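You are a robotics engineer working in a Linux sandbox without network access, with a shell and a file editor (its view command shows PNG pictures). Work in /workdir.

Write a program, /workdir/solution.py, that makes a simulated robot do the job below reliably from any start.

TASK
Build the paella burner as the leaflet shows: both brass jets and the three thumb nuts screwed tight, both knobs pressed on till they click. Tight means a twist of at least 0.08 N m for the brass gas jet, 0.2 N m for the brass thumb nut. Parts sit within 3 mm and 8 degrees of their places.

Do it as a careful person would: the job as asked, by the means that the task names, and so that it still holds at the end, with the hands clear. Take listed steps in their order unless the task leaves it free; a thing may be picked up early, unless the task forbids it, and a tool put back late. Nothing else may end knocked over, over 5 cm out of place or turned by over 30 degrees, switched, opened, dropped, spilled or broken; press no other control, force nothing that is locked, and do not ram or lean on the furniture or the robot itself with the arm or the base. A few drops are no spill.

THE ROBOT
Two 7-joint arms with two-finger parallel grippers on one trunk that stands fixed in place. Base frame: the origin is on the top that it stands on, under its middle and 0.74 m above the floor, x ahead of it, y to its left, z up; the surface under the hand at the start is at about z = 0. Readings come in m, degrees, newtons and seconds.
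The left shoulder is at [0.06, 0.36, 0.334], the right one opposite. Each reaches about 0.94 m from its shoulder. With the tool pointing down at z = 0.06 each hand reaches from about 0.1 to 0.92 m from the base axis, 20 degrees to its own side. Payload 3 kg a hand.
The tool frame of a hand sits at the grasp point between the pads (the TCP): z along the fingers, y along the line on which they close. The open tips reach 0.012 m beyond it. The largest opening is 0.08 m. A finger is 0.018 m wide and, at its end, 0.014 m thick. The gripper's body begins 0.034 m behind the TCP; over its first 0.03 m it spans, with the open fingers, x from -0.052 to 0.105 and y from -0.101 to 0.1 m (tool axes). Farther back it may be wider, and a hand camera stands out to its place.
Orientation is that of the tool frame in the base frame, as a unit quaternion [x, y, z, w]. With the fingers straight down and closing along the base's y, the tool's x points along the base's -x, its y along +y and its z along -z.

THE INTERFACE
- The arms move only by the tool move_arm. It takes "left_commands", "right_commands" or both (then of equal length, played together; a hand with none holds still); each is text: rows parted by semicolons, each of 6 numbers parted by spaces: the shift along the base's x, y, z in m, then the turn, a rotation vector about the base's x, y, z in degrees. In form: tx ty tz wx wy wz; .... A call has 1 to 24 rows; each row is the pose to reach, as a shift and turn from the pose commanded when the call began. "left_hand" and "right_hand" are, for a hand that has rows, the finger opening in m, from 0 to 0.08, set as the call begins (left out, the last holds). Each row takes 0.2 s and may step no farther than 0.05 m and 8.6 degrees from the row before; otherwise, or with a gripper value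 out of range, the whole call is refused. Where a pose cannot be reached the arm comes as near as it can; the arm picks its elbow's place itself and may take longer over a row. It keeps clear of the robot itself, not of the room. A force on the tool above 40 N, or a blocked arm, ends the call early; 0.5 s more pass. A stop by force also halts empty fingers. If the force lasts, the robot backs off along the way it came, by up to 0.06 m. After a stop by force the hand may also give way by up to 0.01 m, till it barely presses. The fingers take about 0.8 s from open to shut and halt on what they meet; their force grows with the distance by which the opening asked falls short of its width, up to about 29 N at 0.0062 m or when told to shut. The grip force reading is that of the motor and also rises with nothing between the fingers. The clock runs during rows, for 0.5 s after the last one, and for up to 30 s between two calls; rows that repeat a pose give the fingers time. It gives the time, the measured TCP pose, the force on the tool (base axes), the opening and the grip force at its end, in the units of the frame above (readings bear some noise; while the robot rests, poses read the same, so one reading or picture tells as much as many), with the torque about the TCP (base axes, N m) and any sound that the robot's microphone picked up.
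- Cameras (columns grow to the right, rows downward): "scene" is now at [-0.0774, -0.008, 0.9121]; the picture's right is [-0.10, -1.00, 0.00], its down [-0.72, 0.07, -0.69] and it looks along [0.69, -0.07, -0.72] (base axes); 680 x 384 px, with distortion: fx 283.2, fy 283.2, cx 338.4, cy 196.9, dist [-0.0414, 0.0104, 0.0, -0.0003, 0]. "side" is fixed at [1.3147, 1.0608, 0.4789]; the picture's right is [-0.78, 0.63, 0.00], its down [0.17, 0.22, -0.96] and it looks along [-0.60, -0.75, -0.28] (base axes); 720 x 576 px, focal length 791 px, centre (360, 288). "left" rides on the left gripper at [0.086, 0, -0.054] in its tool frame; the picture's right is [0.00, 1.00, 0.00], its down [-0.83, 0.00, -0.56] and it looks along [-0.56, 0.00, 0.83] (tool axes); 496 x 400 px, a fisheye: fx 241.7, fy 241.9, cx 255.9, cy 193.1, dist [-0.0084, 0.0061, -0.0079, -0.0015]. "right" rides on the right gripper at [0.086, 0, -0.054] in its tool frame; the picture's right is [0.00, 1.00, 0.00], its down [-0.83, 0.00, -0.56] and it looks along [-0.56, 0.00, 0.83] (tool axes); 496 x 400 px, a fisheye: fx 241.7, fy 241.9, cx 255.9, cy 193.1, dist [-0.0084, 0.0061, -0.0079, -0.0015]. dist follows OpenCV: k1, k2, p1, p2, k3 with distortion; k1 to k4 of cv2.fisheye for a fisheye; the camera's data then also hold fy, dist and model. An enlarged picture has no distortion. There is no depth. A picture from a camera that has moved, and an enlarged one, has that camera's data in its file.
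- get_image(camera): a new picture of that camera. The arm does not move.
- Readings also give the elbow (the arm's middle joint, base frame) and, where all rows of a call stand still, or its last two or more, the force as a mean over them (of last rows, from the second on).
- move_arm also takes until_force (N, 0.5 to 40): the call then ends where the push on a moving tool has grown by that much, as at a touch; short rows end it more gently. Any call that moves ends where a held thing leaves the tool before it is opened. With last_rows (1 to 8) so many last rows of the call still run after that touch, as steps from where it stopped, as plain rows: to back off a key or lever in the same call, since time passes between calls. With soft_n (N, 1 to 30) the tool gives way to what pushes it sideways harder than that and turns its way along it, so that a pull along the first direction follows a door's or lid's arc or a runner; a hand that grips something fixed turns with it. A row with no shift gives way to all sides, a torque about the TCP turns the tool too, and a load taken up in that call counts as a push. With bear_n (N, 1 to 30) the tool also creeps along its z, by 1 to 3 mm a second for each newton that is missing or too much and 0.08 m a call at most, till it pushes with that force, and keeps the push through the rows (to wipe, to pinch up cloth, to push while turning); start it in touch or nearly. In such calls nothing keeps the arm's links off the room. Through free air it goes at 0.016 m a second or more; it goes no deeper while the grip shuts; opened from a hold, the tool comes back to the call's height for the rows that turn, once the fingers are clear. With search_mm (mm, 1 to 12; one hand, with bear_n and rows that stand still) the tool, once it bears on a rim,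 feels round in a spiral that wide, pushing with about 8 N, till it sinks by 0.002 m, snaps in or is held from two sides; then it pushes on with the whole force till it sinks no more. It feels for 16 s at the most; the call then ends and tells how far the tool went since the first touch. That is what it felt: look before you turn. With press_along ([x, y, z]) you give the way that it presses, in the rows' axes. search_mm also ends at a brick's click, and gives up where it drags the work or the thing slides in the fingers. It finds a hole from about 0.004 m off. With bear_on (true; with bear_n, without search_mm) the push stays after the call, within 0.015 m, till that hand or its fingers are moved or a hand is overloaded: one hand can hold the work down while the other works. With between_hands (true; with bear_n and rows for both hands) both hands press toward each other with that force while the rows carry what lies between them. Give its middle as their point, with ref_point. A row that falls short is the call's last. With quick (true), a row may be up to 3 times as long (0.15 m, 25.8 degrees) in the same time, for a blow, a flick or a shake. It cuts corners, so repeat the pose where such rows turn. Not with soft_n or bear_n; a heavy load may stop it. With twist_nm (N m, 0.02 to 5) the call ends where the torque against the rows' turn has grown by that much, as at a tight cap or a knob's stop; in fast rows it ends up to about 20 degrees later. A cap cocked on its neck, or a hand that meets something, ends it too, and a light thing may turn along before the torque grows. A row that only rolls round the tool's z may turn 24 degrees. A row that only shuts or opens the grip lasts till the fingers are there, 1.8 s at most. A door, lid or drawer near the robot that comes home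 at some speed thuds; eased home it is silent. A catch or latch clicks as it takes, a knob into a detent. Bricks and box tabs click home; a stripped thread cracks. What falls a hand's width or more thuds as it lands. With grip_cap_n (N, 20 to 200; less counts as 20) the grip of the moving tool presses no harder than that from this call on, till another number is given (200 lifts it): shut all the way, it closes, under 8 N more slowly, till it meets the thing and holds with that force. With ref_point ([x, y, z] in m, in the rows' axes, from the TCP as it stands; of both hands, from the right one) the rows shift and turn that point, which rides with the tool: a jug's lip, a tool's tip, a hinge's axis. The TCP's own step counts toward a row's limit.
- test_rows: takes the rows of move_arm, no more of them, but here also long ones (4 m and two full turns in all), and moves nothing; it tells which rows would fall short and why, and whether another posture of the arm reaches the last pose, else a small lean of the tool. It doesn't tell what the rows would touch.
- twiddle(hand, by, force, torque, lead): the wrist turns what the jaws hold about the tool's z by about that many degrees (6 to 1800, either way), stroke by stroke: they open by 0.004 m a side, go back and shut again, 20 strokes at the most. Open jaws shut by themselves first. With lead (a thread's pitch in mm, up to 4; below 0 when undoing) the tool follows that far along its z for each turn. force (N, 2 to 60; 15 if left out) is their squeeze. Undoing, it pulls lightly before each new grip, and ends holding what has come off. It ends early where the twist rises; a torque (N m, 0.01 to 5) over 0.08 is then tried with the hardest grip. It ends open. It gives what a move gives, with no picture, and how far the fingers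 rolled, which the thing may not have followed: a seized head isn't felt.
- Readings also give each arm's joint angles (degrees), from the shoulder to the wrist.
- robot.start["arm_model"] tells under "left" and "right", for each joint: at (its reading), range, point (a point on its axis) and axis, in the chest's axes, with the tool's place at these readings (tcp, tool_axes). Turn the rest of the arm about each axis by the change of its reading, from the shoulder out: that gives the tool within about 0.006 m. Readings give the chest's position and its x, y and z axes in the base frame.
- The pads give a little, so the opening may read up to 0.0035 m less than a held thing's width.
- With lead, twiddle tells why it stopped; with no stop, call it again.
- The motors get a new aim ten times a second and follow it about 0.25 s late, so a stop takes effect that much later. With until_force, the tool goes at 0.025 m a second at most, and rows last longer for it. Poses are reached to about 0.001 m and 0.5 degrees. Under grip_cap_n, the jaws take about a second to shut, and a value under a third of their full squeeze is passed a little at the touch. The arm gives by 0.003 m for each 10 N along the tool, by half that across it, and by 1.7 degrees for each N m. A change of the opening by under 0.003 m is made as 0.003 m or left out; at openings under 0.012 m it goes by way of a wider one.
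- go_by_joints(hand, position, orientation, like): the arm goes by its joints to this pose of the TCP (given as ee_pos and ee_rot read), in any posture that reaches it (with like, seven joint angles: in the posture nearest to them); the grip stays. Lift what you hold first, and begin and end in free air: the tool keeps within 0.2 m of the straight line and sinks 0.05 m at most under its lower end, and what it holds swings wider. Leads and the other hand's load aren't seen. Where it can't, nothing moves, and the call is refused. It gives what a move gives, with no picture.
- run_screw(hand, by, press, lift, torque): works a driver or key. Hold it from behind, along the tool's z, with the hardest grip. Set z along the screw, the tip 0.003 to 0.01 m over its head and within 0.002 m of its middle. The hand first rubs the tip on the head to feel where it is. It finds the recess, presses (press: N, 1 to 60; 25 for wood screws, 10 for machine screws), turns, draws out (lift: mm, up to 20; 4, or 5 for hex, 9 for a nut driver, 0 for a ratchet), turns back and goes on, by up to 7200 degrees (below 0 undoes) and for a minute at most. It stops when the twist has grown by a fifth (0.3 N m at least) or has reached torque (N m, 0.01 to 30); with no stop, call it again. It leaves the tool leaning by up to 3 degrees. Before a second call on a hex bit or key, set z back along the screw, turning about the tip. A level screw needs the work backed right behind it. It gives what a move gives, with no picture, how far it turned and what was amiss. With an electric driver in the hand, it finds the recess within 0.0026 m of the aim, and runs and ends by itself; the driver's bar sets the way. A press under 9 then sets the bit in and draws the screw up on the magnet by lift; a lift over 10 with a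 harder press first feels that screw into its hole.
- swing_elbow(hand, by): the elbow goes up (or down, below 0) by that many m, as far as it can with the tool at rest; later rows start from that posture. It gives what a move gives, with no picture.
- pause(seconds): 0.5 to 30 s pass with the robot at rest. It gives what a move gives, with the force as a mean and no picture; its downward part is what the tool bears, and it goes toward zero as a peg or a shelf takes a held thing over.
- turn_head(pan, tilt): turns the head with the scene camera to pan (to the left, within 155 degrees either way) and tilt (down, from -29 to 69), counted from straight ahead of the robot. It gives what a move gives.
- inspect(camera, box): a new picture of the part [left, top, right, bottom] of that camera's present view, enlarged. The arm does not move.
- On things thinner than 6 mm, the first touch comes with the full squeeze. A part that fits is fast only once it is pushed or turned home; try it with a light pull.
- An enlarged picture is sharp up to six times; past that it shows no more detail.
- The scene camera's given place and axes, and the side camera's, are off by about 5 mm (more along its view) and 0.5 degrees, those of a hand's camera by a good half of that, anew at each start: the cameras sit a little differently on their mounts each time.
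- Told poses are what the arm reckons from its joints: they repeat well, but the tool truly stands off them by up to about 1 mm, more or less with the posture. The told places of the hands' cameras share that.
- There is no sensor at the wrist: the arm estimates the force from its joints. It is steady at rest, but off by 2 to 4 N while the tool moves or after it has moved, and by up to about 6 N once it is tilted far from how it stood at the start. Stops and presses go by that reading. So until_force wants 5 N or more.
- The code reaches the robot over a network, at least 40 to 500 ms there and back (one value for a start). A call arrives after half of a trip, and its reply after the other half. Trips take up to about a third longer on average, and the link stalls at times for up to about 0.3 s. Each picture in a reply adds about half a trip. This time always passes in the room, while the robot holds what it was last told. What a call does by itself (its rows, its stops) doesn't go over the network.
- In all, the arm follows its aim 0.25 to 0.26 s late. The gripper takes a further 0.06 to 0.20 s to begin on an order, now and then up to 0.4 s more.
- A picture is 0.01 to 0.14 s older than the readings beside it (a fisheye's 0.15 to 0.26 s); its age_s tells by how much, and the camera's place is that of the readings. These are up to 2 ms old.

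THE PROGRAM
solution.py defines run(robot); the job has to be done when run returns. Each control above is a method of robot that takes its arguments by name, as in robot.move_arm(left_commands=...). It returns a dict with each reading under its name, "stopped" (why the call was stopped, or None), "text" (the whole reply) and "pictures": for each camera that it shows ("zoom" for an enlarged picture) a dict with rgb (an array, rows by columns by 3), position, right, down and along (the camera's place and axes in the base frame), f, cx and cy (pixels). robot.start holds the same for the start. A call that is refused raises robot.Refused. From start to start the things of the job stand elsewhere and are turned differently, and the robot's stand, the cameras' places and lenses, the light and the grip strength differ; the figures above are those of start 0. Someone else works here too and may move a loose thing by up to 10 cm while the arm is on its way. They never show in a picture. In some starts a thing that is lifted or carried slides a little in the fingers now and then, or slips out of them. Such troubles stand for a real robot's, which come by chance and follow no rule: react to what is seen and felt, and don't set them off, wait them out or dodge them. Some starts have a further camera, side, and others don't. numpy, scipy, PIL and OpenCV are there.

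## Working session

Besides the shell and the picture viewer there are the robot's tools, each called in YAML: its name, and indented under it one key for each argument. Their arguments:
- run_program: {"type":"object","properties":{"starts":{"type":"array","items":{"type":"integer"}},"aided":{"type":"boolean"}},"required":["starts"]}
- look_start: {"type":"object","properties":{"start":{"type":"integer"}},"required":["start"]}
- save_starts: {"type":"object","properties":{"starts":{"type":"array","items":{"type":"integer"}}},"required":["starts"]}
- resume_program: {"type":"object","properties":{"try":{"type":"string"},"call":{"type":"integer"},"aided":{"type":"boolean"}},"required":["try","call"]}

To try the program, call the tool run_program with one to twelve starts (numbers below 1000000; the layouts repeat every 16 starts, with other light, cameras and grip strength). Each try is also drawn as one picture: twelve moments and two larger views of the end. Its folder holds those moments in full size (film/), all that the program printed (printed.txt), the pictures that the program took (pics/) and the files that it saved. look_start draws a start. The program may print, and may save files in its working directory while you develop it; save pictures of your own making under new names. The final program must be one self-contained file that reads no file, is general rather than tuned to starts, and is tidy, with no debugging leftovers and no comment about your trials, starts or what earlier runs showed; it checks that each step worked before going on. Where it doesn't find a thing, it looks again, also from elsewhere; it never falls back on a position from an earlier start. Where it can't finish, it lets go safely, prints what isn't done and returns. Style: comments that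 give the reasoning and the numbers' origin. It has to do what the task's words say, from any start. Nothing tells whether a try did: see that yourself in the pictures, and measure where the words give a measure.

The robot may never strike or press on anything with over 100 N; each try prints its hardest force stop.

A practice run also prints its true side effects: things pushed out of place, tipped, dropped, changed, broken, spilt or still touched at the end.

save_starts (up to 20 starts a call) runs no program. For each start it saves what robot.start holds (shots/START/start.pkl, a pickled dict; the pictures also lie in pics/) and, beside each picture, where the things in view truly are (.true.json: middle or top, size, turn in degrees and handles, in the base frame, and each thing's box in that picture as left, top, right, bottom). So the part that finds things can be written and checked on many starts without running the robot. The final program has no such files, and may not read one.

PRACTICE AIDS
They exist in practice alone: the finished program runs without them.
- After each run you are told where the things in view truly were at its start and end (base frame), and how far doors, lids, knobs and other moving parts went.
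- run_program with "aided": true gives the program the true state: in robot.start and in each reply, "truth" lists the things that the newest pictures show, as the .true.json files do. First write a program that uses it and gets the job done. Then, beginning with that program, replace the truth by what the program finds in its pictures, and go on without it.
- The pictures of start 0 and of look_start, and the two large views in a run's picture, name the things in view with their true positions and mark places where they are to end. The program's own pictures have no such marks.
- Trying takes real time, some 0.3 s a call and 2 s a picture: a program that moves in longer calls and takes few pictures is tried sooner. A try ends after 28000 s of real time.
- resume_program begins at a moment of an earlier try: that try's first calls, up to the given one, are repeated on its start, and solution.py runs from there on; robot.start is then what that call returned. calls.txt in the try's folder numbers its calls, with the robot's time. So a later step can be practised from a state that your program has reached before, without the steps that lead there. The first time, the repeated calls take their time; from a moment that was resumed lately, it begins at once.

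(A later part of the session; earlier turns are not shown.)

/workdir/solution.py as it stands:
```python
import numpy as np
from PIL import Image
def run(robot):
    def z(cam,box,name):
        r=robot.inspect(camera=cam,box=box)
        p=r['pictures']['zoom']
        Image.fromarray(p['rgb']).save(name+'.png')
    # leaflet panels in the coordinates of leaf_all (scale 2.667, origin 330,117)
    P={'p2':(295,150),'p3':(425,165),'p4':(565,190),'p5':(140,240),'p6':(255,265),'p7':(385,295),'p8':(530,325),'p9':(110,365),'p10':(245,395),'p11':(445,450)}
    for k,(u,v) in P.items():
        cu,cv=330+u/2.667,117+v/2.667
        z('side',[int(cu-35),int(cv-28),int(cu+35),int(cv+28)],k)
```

View /workdir/runs/004_start1/m1.png

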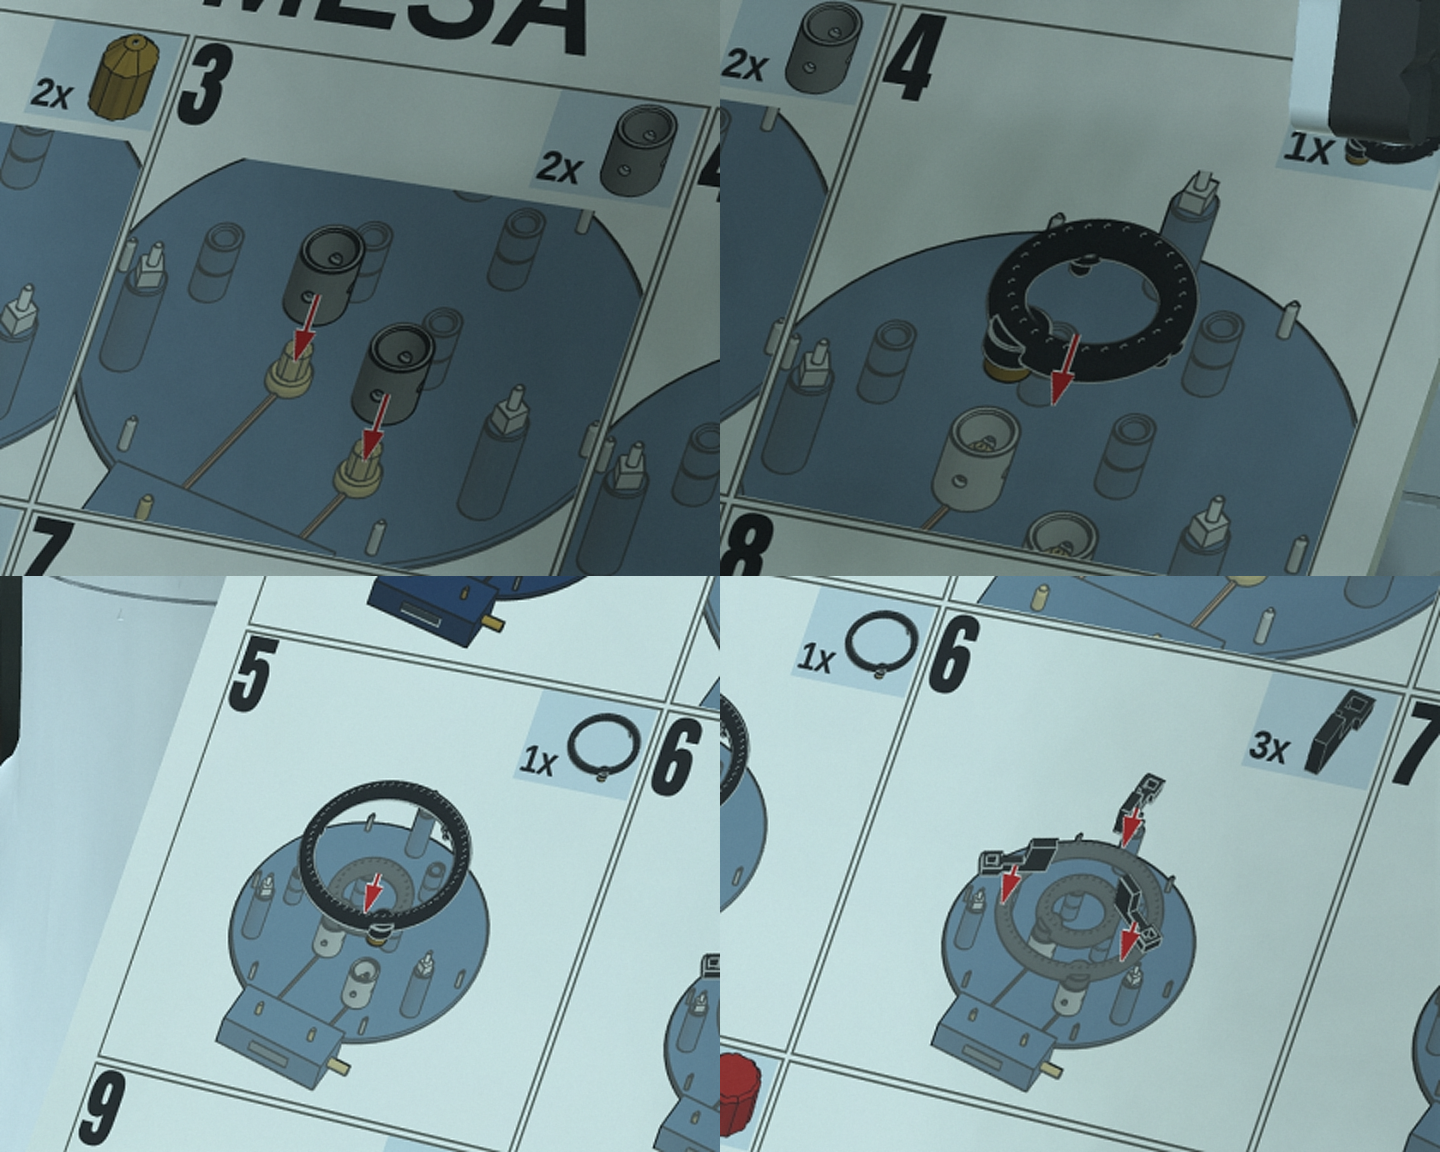

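View /workdir/runs/004_start1/m2.png

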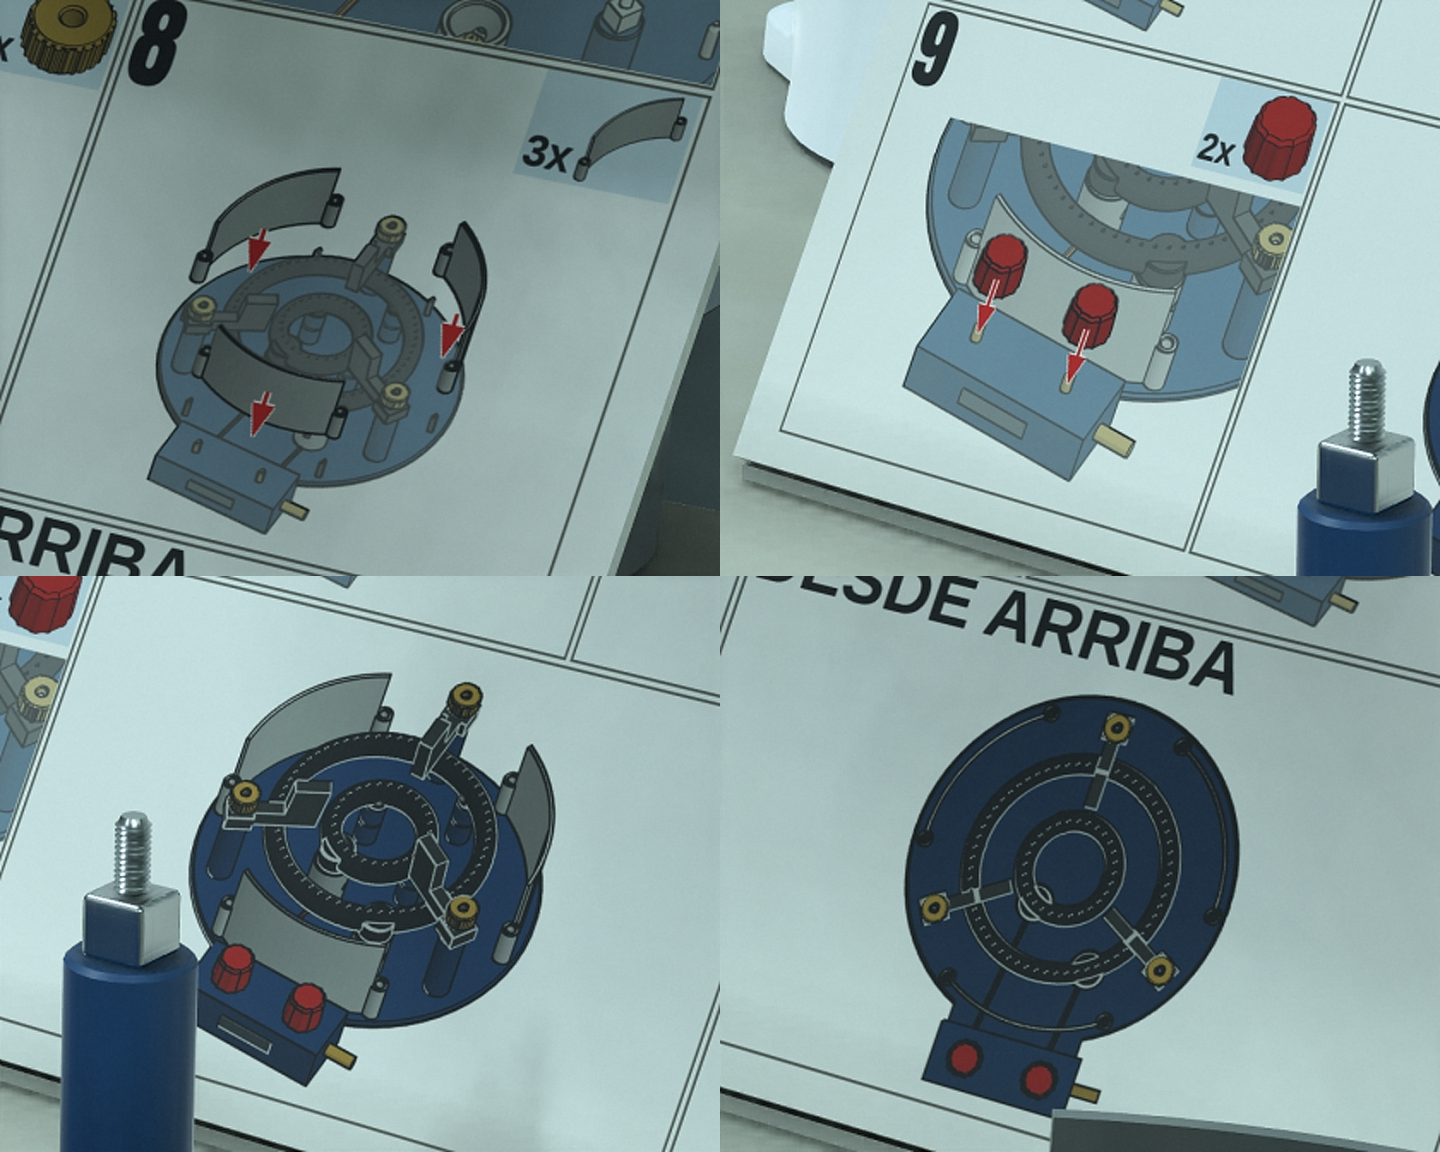

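```bash
mkdir -p /workdir/dev && cd /workdir/dev && cat > xlib.py <<'EOF'
import numpy as np, time, pickle, math
from scipy.spatial.transform import Rotation as Rot
from PIL import Image
DOWN=np.diag([-1.,1.,-1.])
def Rz(a): return Rot.from_euler('z',a,degrees=True).as_matrix()
def Ry(a): return Rot.from_euler('y',a,degrees=True).as_matrix()
def Rx(a): return Rot.from_euler('x',a,degrees=True).as_matrix()
CAMP=np.array([0.086,0,-0.054]); CAMA=np.array([-0.5611,0,0.8277])
class X:
    def __init__(s,robot):
        s.r=robot; s.last=robot.start; s.n=0; s.log=[]
    def pose(s,h):
        return np.array(s.last[h+'_ee_pos']),Rot.from_quat(s.last[h+'_ee_rot']).as_matrix()
    def call(s,name,**k):
        t=time.time()
        r=getattr(s.r,name)(**k)
        if 'left_ee_pos' in r: s.last=r
        return r
    def go(s,h,p,R=None,step=0.045,astep=8,hold=1,**k):
        while True:
            p0,R0=s.pose(h)
            if R is None: R=R0
            d=np.array(p)-p0; w=Rot.from_matrix(R@R0.T).as_rotvec(degrees=True)
            n=max(1,int(math.ceil(max(np.linalg.norm(d)/step,np.linalg.norm(w)/astep))))
            m=min(n,24-hold)
            rows=[np.r_[d,w]*(i+1)/n for i in range(m)]
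            rows+=[rows[-1]]*hold
            r=s.call('move_arm',**{h+'_commands':'; '.join(' '.join('%.5f'%v for v in q) for q in rows)},**k)
            if m==n or r['stopped']: 
                if r['stopped']: print('STOP',r['stopped'])
                return r
    def view(s,h,target,yaw,tilt,dist):
        # tilt: camera axis from vertical
        R=Rz(yaw)@Ry(34.13-tilt)@DOWN
        c=np.array(target)-dist*(R@CAMA)
        return c-R@CAMP,R
    def snap(s,cam,name,box=None):
        r=s.call('inspect',camera=cam,box=box) if box is not None else s.call('get_image',camera=cam)
        p=dict(r['pictures']['zoom' if box is not None else cam])
        Image.fromarray(p['rgb']).save(name+'.png')
        p.pop('rgb'); p['name']=name; p['cam']=cam; p['box']=box
        for h in ('left','right'):
            p[h+'_pos']=s.last[h+'_ee_pos']; p[h+'_rot']=s.last[h+'_ee_rot']; p[h+'_w']=s.last[h+'_grip_width']; p[h+'_q']=s.last[h+'_joint angles']
        s.log.append(p); pickle.dump(s.log,open('log.pkl','wb'))
        return r
EOF
cat > e1.py <<'EOF'
def run(robot):
    x=X(robot)
    t=time.time()
    r=x.go('right',[0.62,-0.1,0.3],DOWN)
    print(r['text']); print(list(r.keys()), list(r['pictures']), time.time()-t)
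    C=[0.52,-0.075,0.03]
    for i,(yaw,tilt,d) in enumerate([(0,0,0.30),(0,34,0.3)]):
        p,R=x.view('right',C,yaw,tilt,d)
        if tilt>20: p,R=x.view('right',[0.6,-0.075,0.03],yaw,tilt,0.26)
        print(p,R[:,2])
        r=x.go('right',p,R)
        print(r['right_ee_pos'],r['right_ee_rot'],r['right_joint angles'],r['t'])
        t=time.time()
        r=x.snap('right',f'v{i}'); print(time.time()-t, r['text'], list(r.keys()))
        r=x.snap('right',f'v{i}z',[100,60,412,326]); print(time.time()-t, r['text'],{k:v for k,v in r['pictures']['zoom'].items() if k!='rgb'},r['pictures']['zoom']['rgb'].shape)
        r=x.snap('right',f'v{i}zz',[300,220,380,286]); print(time.time()-t, r['text'],{k:v for k,v in r['pictures']['zoom'].items() if k!='rgb'},r['pictures']['zoom']['rgb'].shape)
        x.snap('side',f's{i}')
EOF
cat xlib.py e1.py > ../solution.py
```

```text
(no output)
```

run_program:
  starts: [1]

```text
start 1: the program ran to its end; ended at 10 s after 11 calls; force stops 0; side effects: none; picture: runs/005_start1/film.png
truly, at the start (base frame, m): paella burner base middle [0.525, -0.075, 0.045], turned 90.0 degrees; air collar middle [0.657, -0.36, 0.022], turned 90.0 degrees; small burner ring middle [0.506, -0.386, 0.019], turned -30.0 degrees; air collar middle [0.657, -0.295, 0.022], turned 90.0 degrees; large burner ring middle [0.506, -0.384, 0.019], turned 30.0 degrees; iron pan rest middle [0.599, 0.178, 0.022], turned 90.0 degrees; wind guard middle [0.541, 0.199, 0.039], turned 90.0 degrees; iron pan rest middle [0.599, 0.3, 0.022], turned 90.0 degrees; wind guard middle [0.486, 0.199, 0.039], turned 90.0 degrees; iron pan rest middle [0.659, 0.178, 0.022], turned 90.0 degrees; wind guard middle [0.431, 0.199, 0.039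], turned 90.0 degrees; brass gas jet middle [0.657, -0.475, 0.014], turned 90.0 degrees; red gas knob middle [0.659, 0.267, 0.015], turned 90.0 degrees; brass gas jet middle [0.657, -0.42, 0.014], turned 90.0 degrees; red gas knob middle [0.659, 0.329, 0.015], turned 90.0 degrees; brass thumb nut middle [0.545, 0.329, 0.012], turned 90.0 degrees
truly, at the end (base frame, m): paella burner base middle [0.525, -0.075, 0.045], turned 90.0 degrees; air collar middle [0.657, -0.36, 0.022], turned 90.0 degrees; small burner ring middle [0.506, -0.386, 0.019], turned -30.0 degrees; air collar middle [0.657, -0.295, 0.022], turned 90.0 degrees; large burner ring middle [0.506, -0.384, 0.019], turned 30.0 degrees; iron pan rest middle [0.599, 0.178, 0.022], turned 90.0 degrees; wind guard middle [0.541, 0.199, 0.039], turned 90.0 degrees; iron pan rest middle [0.599, 0.3, 0.022], turned 90.0 degrees; wind guard middle [0.486, 0.199, 0.039], turned 90.0 degrees; iron pan rest middle [0.659, 0.178, 0.022], turned 90.0 degrees; wind guard middle [0.431, 0.199, 0.039], turned 90.0 degrees; brass gas jet middle [0.657, -0.475, 0.014], turned 90.0 degrees; red gas knob middle [0.659, 0.267, 0.015], turned 90.0 degrees; brass gas jet middle [0.657, -0.42, 0.014], turned 90.0 degrees; red gas knob middle [0.659, 0.329, 0.015], turned 90.0 degrees; brass thumb nut middle [0.545, 0.329, 0.012], turned 90.0 degrees
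 angles: [18.9, 13.4, 6.4, 105.8, -1.7, 60.7, 26.2]
right_elbow: [0.2021, -0.3019, 0.622]
right joints allow a turn about the tool's z of: [90.0, -240.0]
chest position: [0.0, 0.0, 0.3341]
chest axes: [[1.0, 0.0, 0.0], [0.0, 1.0, 0.0], [0.0, 0.0, 1.0]]
head pan, tilt: [-4.0, 54.4]
['stopped', 'text', 't', 'left_ee_pos', 'left_ee_rot', 'left_wrist_force', 'left_wrist_torque', 'left_grip_width', 'left_gripper_force', 'left_joint angles', 'left_elbow', 'right_ee_pos', 'right_ee_rot', 'right_wrist_force', 'right_wrist_torque', 'right_grip_width', 'right_gripper_force', 'right_joint angles', 'right_elbow', "right joints allow a turn about the tool's z of", 'chest position', 'chest axes', 'head pan, tilt', 'pictures'] [] 0.9507327079772949
[ 0.56087197 -0.075       0.23703644] [-0.56107249  0.         -0.82776667]
[0.5614, -0.0745, 0.2372] [0.001, 0.955, -0.001, -0.295] [17.2, 30.3, 9.3, 88.9, 9.9, 92.3, 24.3] 3.3
0.925729513168335 taken ['stopped', 'text', 'taken', 'pictures']
1.9329924583435059 1.18 times; it has an f, cx and cy of its own {'position': array([ 0.5206, -0.0735,  0.3315]), 'right': array([1.4e-03, 1.0e+00, 3.0e-04]), 'down': array([ 1.0e+00, -1.4e-03,  3.0e-04]), 'along': array([ 3.e-04,  3.e-04, -1.e+00]), 'f': 284.3, 'cx': 247.6, 'cy': 248.1, 'age_s': 0.206} (496, 496, 3)
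2.899580478668213 4.95 times; it has an f, cx and cy of its own {'position': array([ 0.5206, -0.0735,  0.3315]), 'right': array([1.4e-03, 1.0e+00, 3.0e-04]), 'down': array([ 1.0e+00, -1.4e-03,  4.0e-04]), 'along': array([ 4.e-04,  3.e-04, -1.e+00]), 'f': 1196.1, 'cx': -222.0, 'cy': -88.5, 'age_s': 0.196} (496, 496, 3)
[ 0.54047991 -0.075       0.19133746] [-0.00226893  0.         -0.99999743]
[0.5405, -0.0754, 0.1909] [-0.002, 1.0, -0.001, 0.0] [23.1, 12.8, 7.7, 124.7, -2.6, 42.7, 32.2] 7.7
0.8901493549346924 taken ['stopped', 'text', 'taken', 'pictures']
1.941594123840332 1.18 times; it has an f, cx and cy of its own {'position': array([ 0.4543, -0.075 ,  0.2459]), 'right': array([-3.9e-03,  1.0e+00, -3.0e-04]), 'down': array([0.8271, 0.0033, 0.5622]), 'along': array([ 0.5622,  0.0019, -0.827 ]), 'f': 284.3, 'cx': 247.6, 'cy': 248.1, 'age_s': 0.214} (496, 496, 3)
2.957183837890625 4.95 times; it has an f, cx and cy of its own {'position': array([ 0.4543, -0.075 ,  0.2459]), 'right': array([-3.8e-03,  1.0e+00, -3.0e-04]), 'down': array([0.8271, 0.0033, 0.5622]), 'along': array([ 0.5622,  0.0018, -0.827 ]), 'f': 1196.1, 'cx': -222.0, 'cy': -88.5, 'age_s': 0.193} (496, 496, 3)
```

```bash
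cd /workdir/dev; cat > mont.py <<'EOF'
import sys
from PIL import Image, ImageDraw
def mont(files,out,cols=3,scale=1.0):
    ims=[Image.open(f).convert('RGB') for f in files]
    ims=[i.resize((int(i.width*scale),int(i.height*scale)),Image.LANCZOS) if scale!=1 else i for i in ims]
    w=max(i.width for i in ims); h=max(i.height for i in ims)
    rows=(len(ims)+cols-1)//cols
    W=Image.new('RGB',(w*min(cols,len(ims)),h*rows))
    for k,(i,f) in enumerate(zip(ims,files)):
        ImageDraw.Draw(i).text((3,3),f.split('/')[-1][:-4],fill=(255,255,0))
        W.paste(i,((k%cols)*w,(k//cols)*h))
    W.save(out)
if __name__=='__main__':
    cols=int(sys.argv[1]); scale=float(sys.argv[2])
    mont(sys.argv[3:],'/workdir/dev/m.png',cols,scale)
EOF
cd ../runs/005_start1; head -40 printed.txt; cat calls.txt | cut -c1-200; python3 ../../dev/mont.py 3 1 v0.png v0z.png v0zz.png v1.png v1z.png v1zz.png
```

```text
t: 1.3
left_ee_pos: [0.4623, 0.2767, 0.2997]
left_ee_rot: [0.0, 1.0, -0.001, -0.001]
left_wrist_force: [0.0, 0.0, 0.1]
left_wrist_torque: [0.0, 0.01, 0.0]
left_grip_width: 0.0799
left_gripper_force: 0.1
left_joint angles: [6.7, -21.6, 4.8, 146.3, 2.2, 55.3, 9.9]
left_elbow: [0.02, 0.358, 0.658]
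right_ee_pos: [0.6197, -0.1003, 0.3003]
right_ee_rot: [0.001, 1.0, 0.0, 0.001]
right_wrist_force: [-0.6, -2.7, 1.7]
right_wrist_torque: [0.4, -0.21, 0.08]
right_grip_width: 0.0799
right_gripper_force: 0.0
right_joint angles: [18.9, 13.4, 6.4, 105.8, -1.7, 60.7, 26.2]
right_elbow: [0.2021, -0.3019, 0.622]
right joints allow a turn about the tool's z of: [90.0, -240.0]
chest position: [0.0, 0.0, 0.3341]
chest axes: [[1.0, 0.0, 0.0], [0.0, 1.0, 0.0], [0.0, 0.0, 1.0]]
head pan, tilt: [-4.0, 54.4]
['stopped', 'text', 't', 'left_ee_pos', 'left_ee_rot', 'left_wrist_force', 'left_wrist_torque', 'left_grip_width', 'left_gripper_force', 'left_joint angles', 'left_elbow', 'right_ee_pos', 'right_ee_rot', 'right_wrist_force', 'right_wrist_torque', 'right_grip_width', 'right_gripper_force', 'right_joint angles', 'right_elbow', "right joints allow a turn about the tool's z of", 'chest position', 'chest axes', 'head pan, tilt', 'pictures'] [] 0.9507327079772949
[ 0.56087197 -0.075       0.23703644] [-0.56107249  0.         -0.82776667]
[0.5614, -0.0745, 0.2372] [0.001, 0.955, -0.001, -0.295] [17.2, 30.3, 9.3, 88.9, 9.9, 92.3, 24.3] 3.3
0.925729513168335 taken ['stopped', 'text', 'taken', 'pictures']
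1.9329924583435059 1.18 times; it has an f, cx and cy of its own {'position': array([ 0.5206, -0.0735,  0.3315]), 'right': array([1.4e-03, 1.0e+00, 3.0e-04]), 'down': array([ 1.0e+00, -1.4e-03,  3.0e-04]), 'along': array([ 3.e-04,  3.e-04, -1.e+00]), 'f': 284.3, 'cx': 247.6, 'cy': 248.1, 'age_s': 0.206} (496, 496, 3)
2.899580478668213 4.95 times; it has an f, cx and cy of its own {'position': array([ 0.5206, -0.0735,  0.3315]), 'right': array([1.4e-03, 1.0e+00, 3.0e-04]), 'down': array([ 1.0e+00, -1.4e-03,  4.0e-04]), 'along': array([ 4.e-04,  3.e-04, -1.e+00]), 'f': 1196.1, 'cx': -222.0, 'cy': -88.5, 'age_s': 0.196} (496, 496, 3)
[ 0.54047991 -0.075       0.19133746] [-0.00226893  0.         -0.99999743]
[0.5405, -0.0754, 0.1909] [-0.002, 1.0, -0.001, 0.0] [23.1, 12.8, 7.7, 124.7, -2.6, 42.7, 32.2] 7.7
0.8901493549346924 taken ['stopped', 'text', 'taken', 'pictures']
1.941594123840332 1.18 times; it has an f, cx and cy of its own {'position': array([ 0.4543, -0.075 ,  0.2459]), 'right': array([-3.9e-03,  1.0e+00, -3.0e-04]), 'down': array([0.8271, 0.0033, 0.5622]), 'along': array([ 0.5622,  0.0019, -0.827 ]), 'f': 284.3, 'cx': 247.6, 'cy': 248.1, 'age_s': 0.214} (496, 496, 3)
2.957183837890625 4.95 times; it has an f, cx and cy of its own {'position': array([ 0.4543, -0.075 ,  0.2459]), 'right': array([-3.8e-03,  1.0e+00, -3.0e-04]), 'down': array([0.8271, 0.0033, 0.5622]), 'along': array([ 0.5622,  0.0018, -0.827 ]), 'f': 1196.1, 'cx': -222.0, 'cy': -88.5, 'age_s': 0.193} (496, 496, 3)
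1 1.3 s move_arm
2 3.3 s move_arm
3 3.6 s get_image
4 4.1 s inspect
5 4.7 s inspect
6 5.3 s get_image
7 7.7 s move_arm
8 8.0 s get_image
9 8.5 s inspect
10 9.1 s inspect
11 9.7 s get_image
```

View /workdir/dev/m.png

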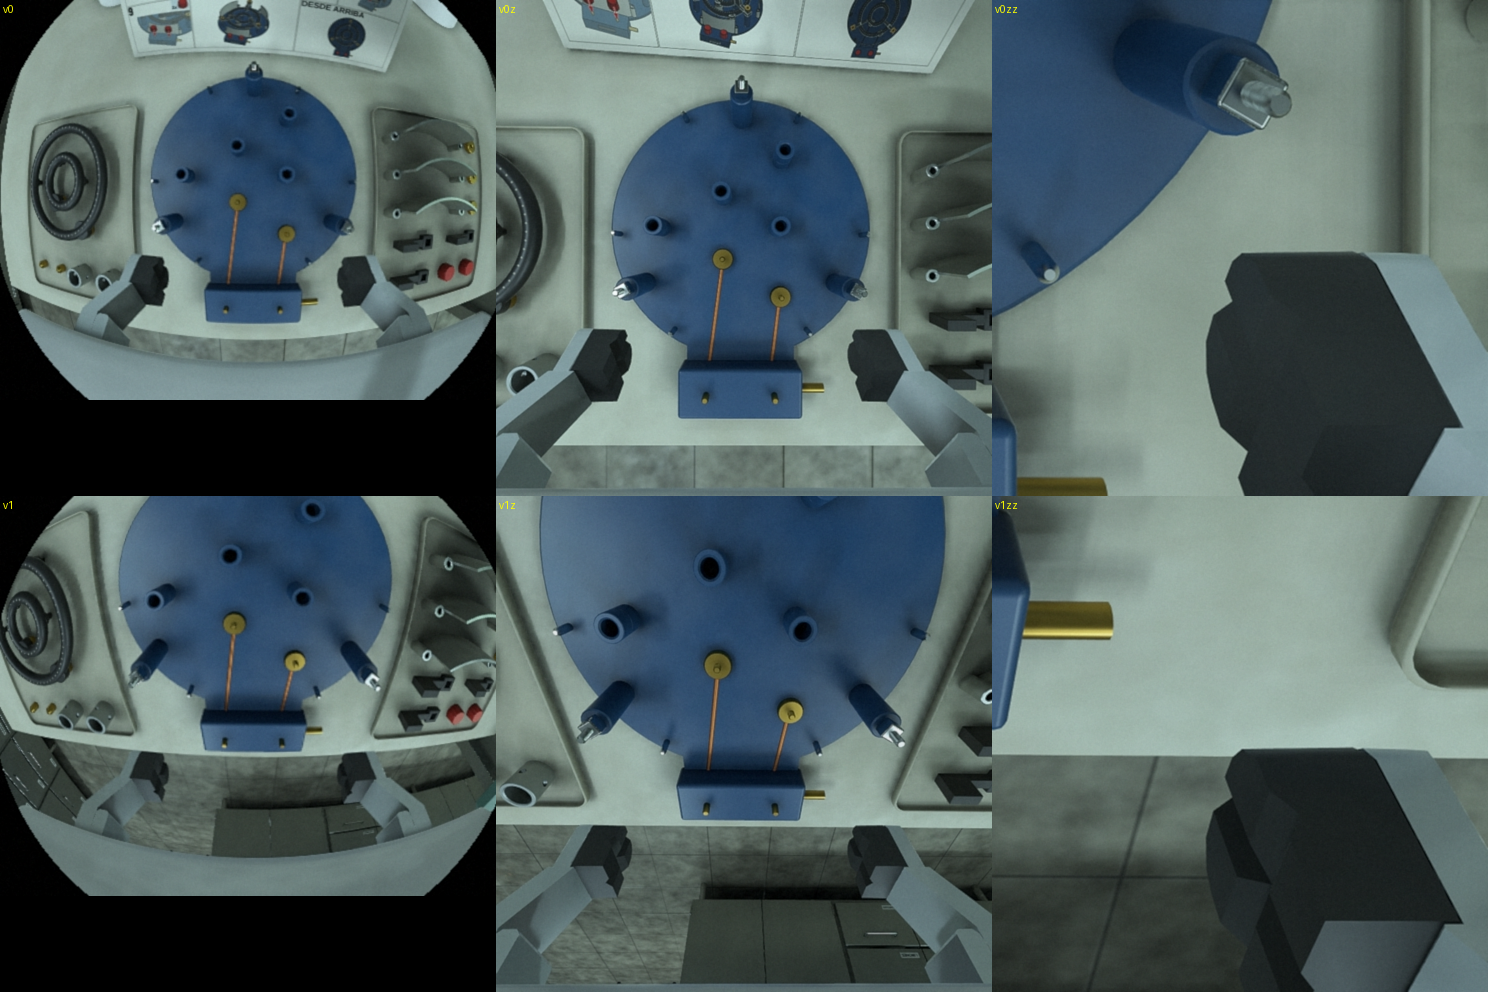

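View /workdir/runs/005_start1/s1.png

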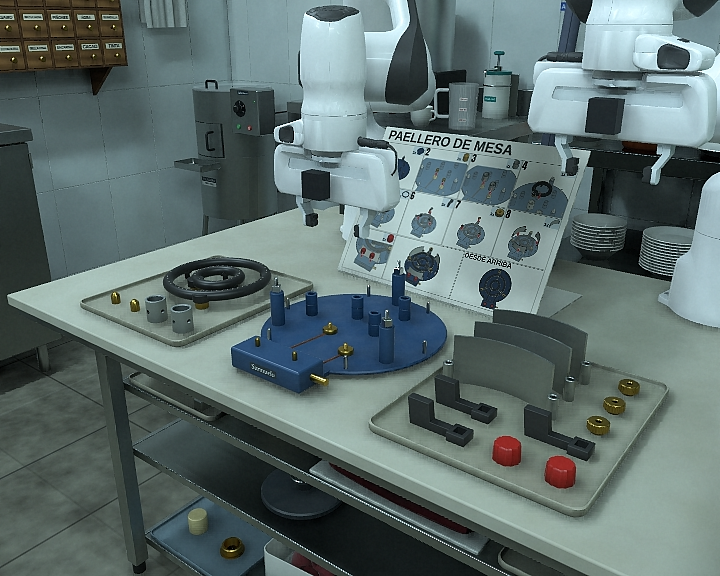

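```bash
cd /workdir/shots; python3 ../dev/mont.py 4 0.75 $(for s in 0 1 2 3 4 5 6 7 8 9 10 11 12 13 14 15; do echo $s/pics/000_right.png; done)
```

```text
(no output)
```

View /workdir/dev/m.png

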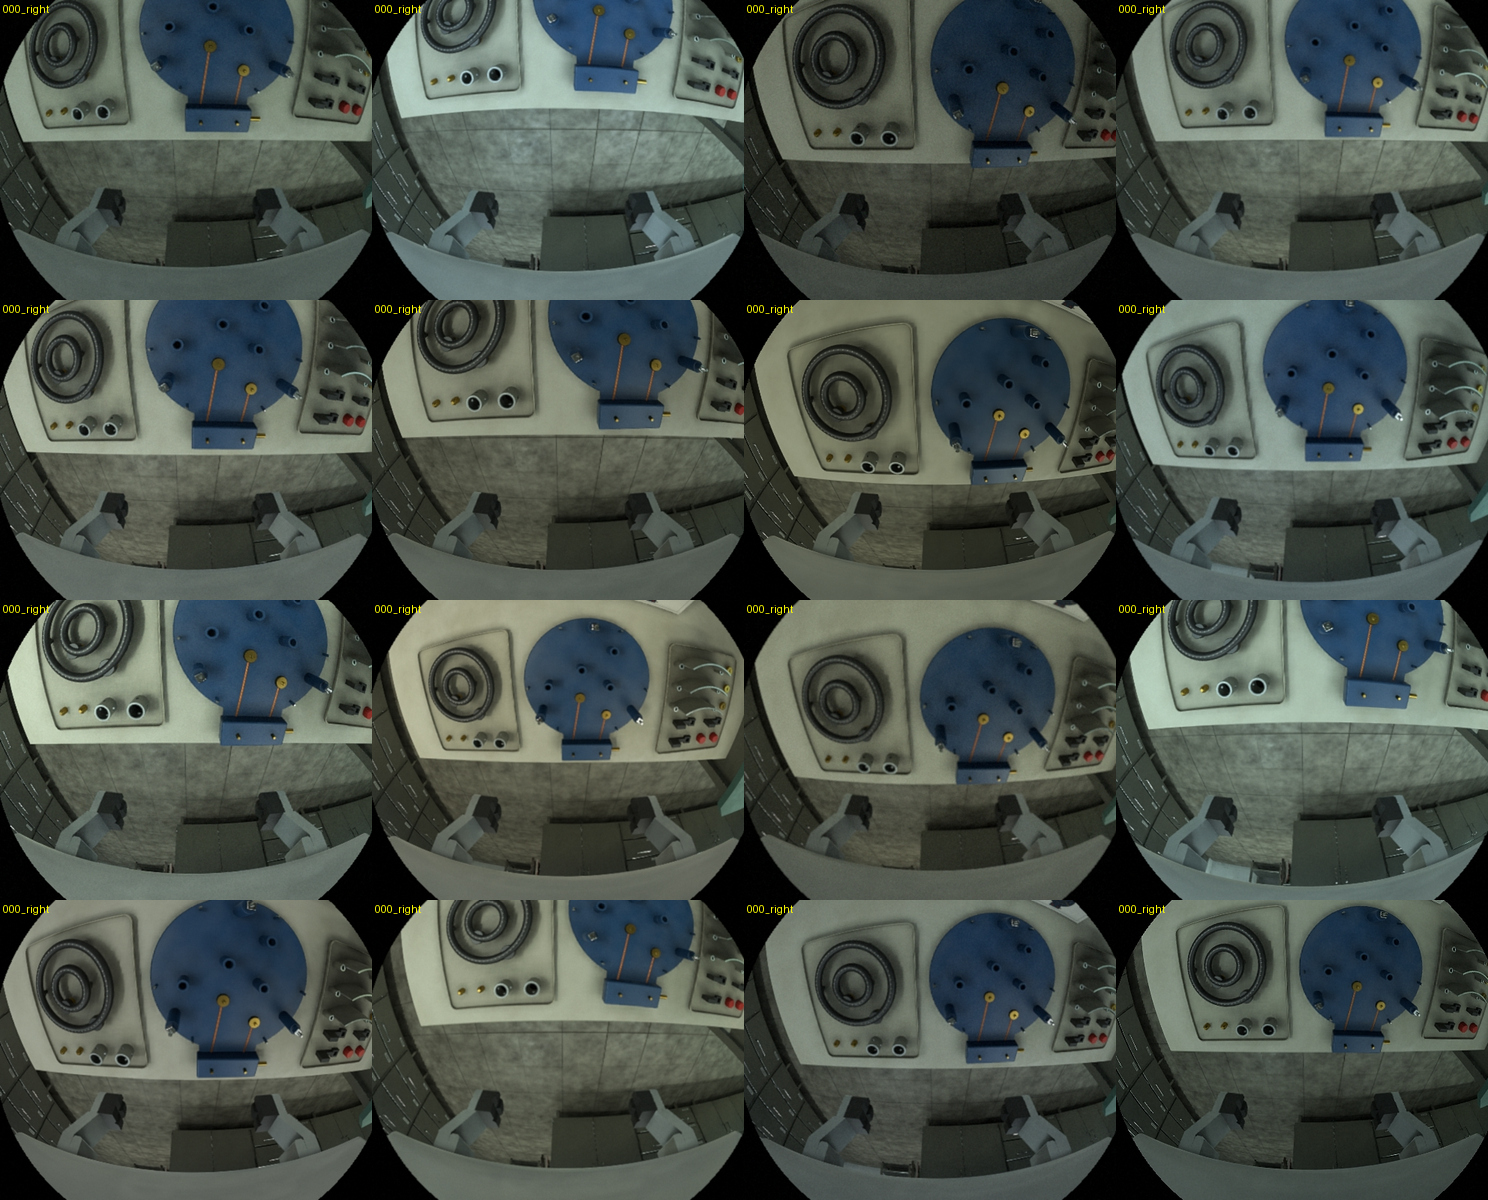

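```bash
cd /workdir/dev && cat >> xlib.py <<'EOF'
    def box(s,h,P,rad):
        c=s.r.start['pictures'][h]
        p,R=s.pose(h)
        q=R.T@(np.array(P)-p)-CAMP
        v=np.array([q[1],q@np.array([-0.8277,0,-0.5611]),q@CAMA])
        d=np.linalg.norm(v); th=np.arccos(v[2]/d); k=c['dist']
        td=th*(1+k[0]*th**2+k[1]*th**4+k[2]*th**6+k[3]*th**8)
        n=max(np.hypot(v[0],v[1]),1e-9)
        u,w=c['cx']+c['f']*td*v[0]/n,c['cy']+c['fy']*td*v[1]/n
        r=max(c['f']*rad/d,20)
        return [int(max(0,u-r)),int(max(0,w-r)),int(min(495,u+r)),int(min(399,w+r))]
    def at(s,h,name,P,rad):
        b=s.box(h,P,rad)
        try: return s.snap(h,name,b)
        except s.r.Refused as e: print(name,b,e)
EOF
cat > e2.py <<'EOF'
def run(robot):
    x=X(robot)
    h='right'
    C=np.array([0.498,-0.075,0.0])
    i=0
    # base, tool upright, turned about joint 7 and with tilts
    for (yaw,tilt,d,off) in [(0,0,0.28,0.02),(0,34,0.27,0.06),(-50,34,0.27,0.02),(50,34,0.27,0.02),(110,34,0.27,0.02),(180,34,0.27,0.0),(90,15,0.27,0),(-60,10,0.27,0.02)]:
        p,R=x.view(h,C+[off,0,0.02],yaw,tilt,d)
        x.go(h,p,R,hold=2)
        x.at(h,f'b{i}_w',C+[0.02,0,0.02],0.17)
        for j,q in enumerate([(-0.11,0,0.04),(-0.03,0.04,0.02),(0.02,-0.06,0.02),(0.065,-0.11,0.05),(0.065,0.11,0.05),(0.06,0.02,0.02),(0.16,0,0.03)]):
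            x.at(h,f'b{i}_{j}',C+q,0.055)
        i+=1
    x.go(h,[0.55,-0.2,0.25],DOWN)
    # jets, collars
    for i,(yaw,tilt,d) in enumerate([(0,0,0.17),(0,50,0.17),(80,45,0.17),(170,45,0.17)]):
        for nm,P,rad in [('jet',[0.657,-0.42,0.014],0.02),('col',[0.657,-0.36,0.022],0.03)]:
            p,R=x.view(h,P,yaw,tilt,d)
            x.go(h,p,R,hold=2)
            x.at(h,f'{nm}{i}',P,rad)
    for i,(yaw,tilt,d) in enumerate([(170,50,0.24),(100,55,0.24),(30,55,0.24),(-50,55,0.24),(0,0,0.24)]):
        P=np.array([0.506,-0.384,0.02])
        p,R=x.view(h,P,yaw,tilt,d)
        x.go(h,p,R,hold=2)
        x.at(h,f'ring{i}_w',P,0.11)
        x.at(h,f'ring{i}_s',P,0.06)
        for j,a in enumerate((30,150,270)):
            x.at(h,f'ring{i}_{j}',P+Rz(a)@[0.088,0,0],0.035)
    x.go(h,[0.5,-0.4,0.25],DOWN)
    h='left'
    for i,(yaw,tilt,d) in enumerate([(0,0,0.22),(0,40,0.22),(60,45,0.22),(-80,50,0.22),(-170,50,0.22)]):
        P=np.array([0.61,0.29,0.015])
        p,R=x.view(h,P,yaw,tilt,d-0.02)
        x.go(h,p,R,hold=2)
        x.at(h,f'rest{i}',[0.599,0.3,0.022],0.05)
        x.at(h,f'knob{i}',[0.659,0.329,0.015],0.03)
        x.at(h,f'nut{i}',[0.545,0.329,0.012],0.025)
        P=np.array([0.53,0.199,0.035])
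        p,R=x.view(h,P,yaw,tilt,d+0.02)
        x.go(h,p,R,hold=2)
        x.at(h,f'guard{i}_w',P,0.1)
        x.at(h,f'guard{i}_a',[0.545,0.125,0.03],0.04)
        x.at(h,f'guard{i}_b',[0.545,0.273,0.03],0.04)
    x.go(h,[0.55,0.25,0.2],DOWN)
    for w in (0.08,0.04,0.015,0.0):
        x.go(h,[0.55,0.25,0.2],DOWN,left_hand=w,hold=8)
        x.snap(h,f'fing{int(w*1000)}',[150,220,362,390] if w>0.03 else [206,240,306,340])
    x.snap('side','side')
EOF
cat xlib.py e2.py > ../solution.py
```

```text
(no output)
```

run_program:
  starts: [1]

```text
start 1: the program ran to its end; ended at 183 s after 170 calls; force stops 0; side effects: none; picture: runs/006_start1/film.png
truly, at the start (base frame, m): paella burner base middle [0.525, -0.075, 0.045], turned 90.0 degrees; air collar middle [0.657, -0.36, 0.022], turned 90.0 degrees; small burner ring middle [0.506, -0.386, 0.019], turned -30.0 degrees; air collar middle [0.657, -0.295, 0.022], turned 90.0 degrees; large burner ring middle [0.506, -0.384, 0.019], turned 30.0 degrees; iron pan rest middle [0.599, 0.178, 0.022], turned 90.0 degrees; wind guard middle [0.541, 0.199, 0.039], turned 90.0 degrees; iron pan rest middle [0.599, 0.3, 0.022], turned 90.0 degrees; wind guard middle [0.486, 0.199, 0.039], turned 90.0 degrees; iron pan rest middle [0.659, 0.178, 0.022], turned 90.0 degrees; wind guard middle [0.431, 0.199, 0.039], turned 90.0 degrees; brass gas jet middle [0.657, -0.475, 0.014], turned 90.0 degrees; red gas knob middle [0.659, 0.267, 0.015], turned 90.0 degrees; brass gas jet middle [0.657, -0.42, 0.014], turned 90.0 degrees; red gas knob middle [0.659, 0.329, 0.015], turned 90.0 degrees; brass thumb nut middle [0.545, 0.329, 0.012], turned 90.0 degrees
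truly, at the end (base frame, m): paella burner base middle [0.525, -0.075, 0.045], turned 90.0 degrees; air collar middle [0.627, -0.409, 0.022], turned 90.0 degrees; small burner ring middle [0.506, -0.386, 0.019], turned -30.0 degrees; air collar middle [0.657, -0.295, 0.022], turned 90.0 degrees; large burner ring middle [0.506, -0.384, 0.019], turned 30.0 degrees; iron pan rest middle [0.599, 0.178, 0.022], turned 90.0 degrees; wind guard middle [0.541, 0.199, 0.039], turned 90.0 degrees; iron pan rest middle [0.599, 0.3, 0.022], turned 90.0 degrees; wind guard middle [0.486, 0.199, 0.039], turned 90.0 degrees; iron pan rest middle [0.659, 0.178, 0.022], turned 90.0 degrees; wind guard middle [0.431, 0.199, 0.039], turned 90.0 degrees; brass gas jet middle [0.657, -0.475, 0.014], turned 90.0 degrees; red gas knob middle [0.659, 0.267, 0.015], turned 90.0 degrees; brass gas jet middle [0.657, -0.42, 0.014], turned 90.0 degrees; red gas knob middle [0.659, 0.329, 0.015], turned 90.0 degrees; brass thumb nut middle [0.545, 0.329, 0.012], turned 90.0 degrees
```

```bash
cd /workdir/runs/006_start1; cat printed.txt; python3 ../../dev/mont.py 3 1 b0_0.png b0_1.png b0_3.png b1_w.png b1_2.png b1_3.png b1_5.png b1_6.png b5_6.png
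```

```text
(no output)
```

View /workdir/dev/m.png

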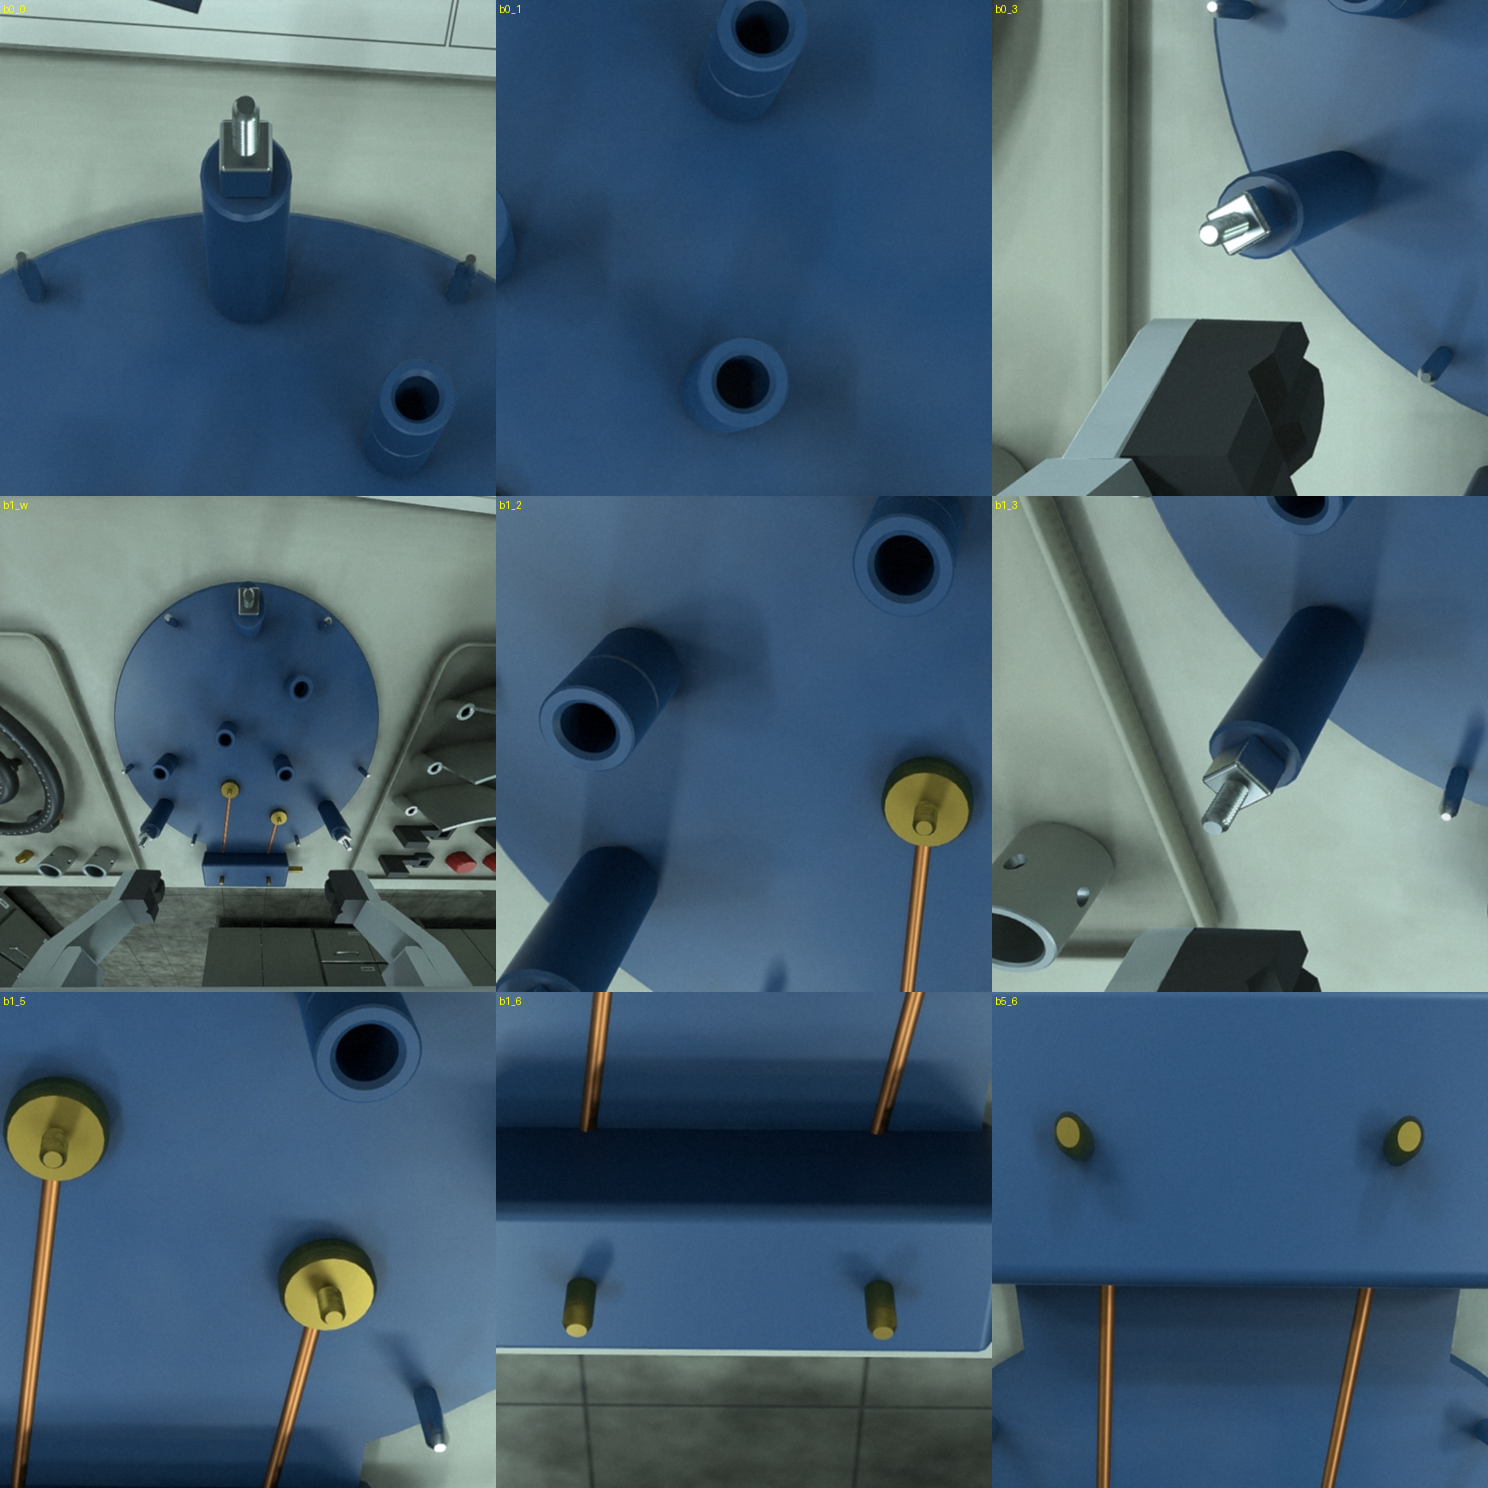

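```bash
cd /workdir/runs/006_start1; python3 ../../dev/mont.py 4 0.75 jet0.png jet1.png jet3.png col0.png col1.png col2.png ring4_w.png ring4_s.png ring0_w.png ring0_s.png ring2_w.png ring2_s.png ring0_0.png ring3_1.png ring1_2.png ring2_0.png; cp ../../dev/m.png ../../dev/m1.png;  python3 ../../dev/mont.py 4 0.75 rest0.png rest1.png rest3.png knob0.png knob4.png nut0.png nut3.png guard0_w.png guard0_a.png guard4_w.png guard4_a.png guard3_b.png fing80.png fing40.png fing15.png fing0.png
```

```text
(no output)
```

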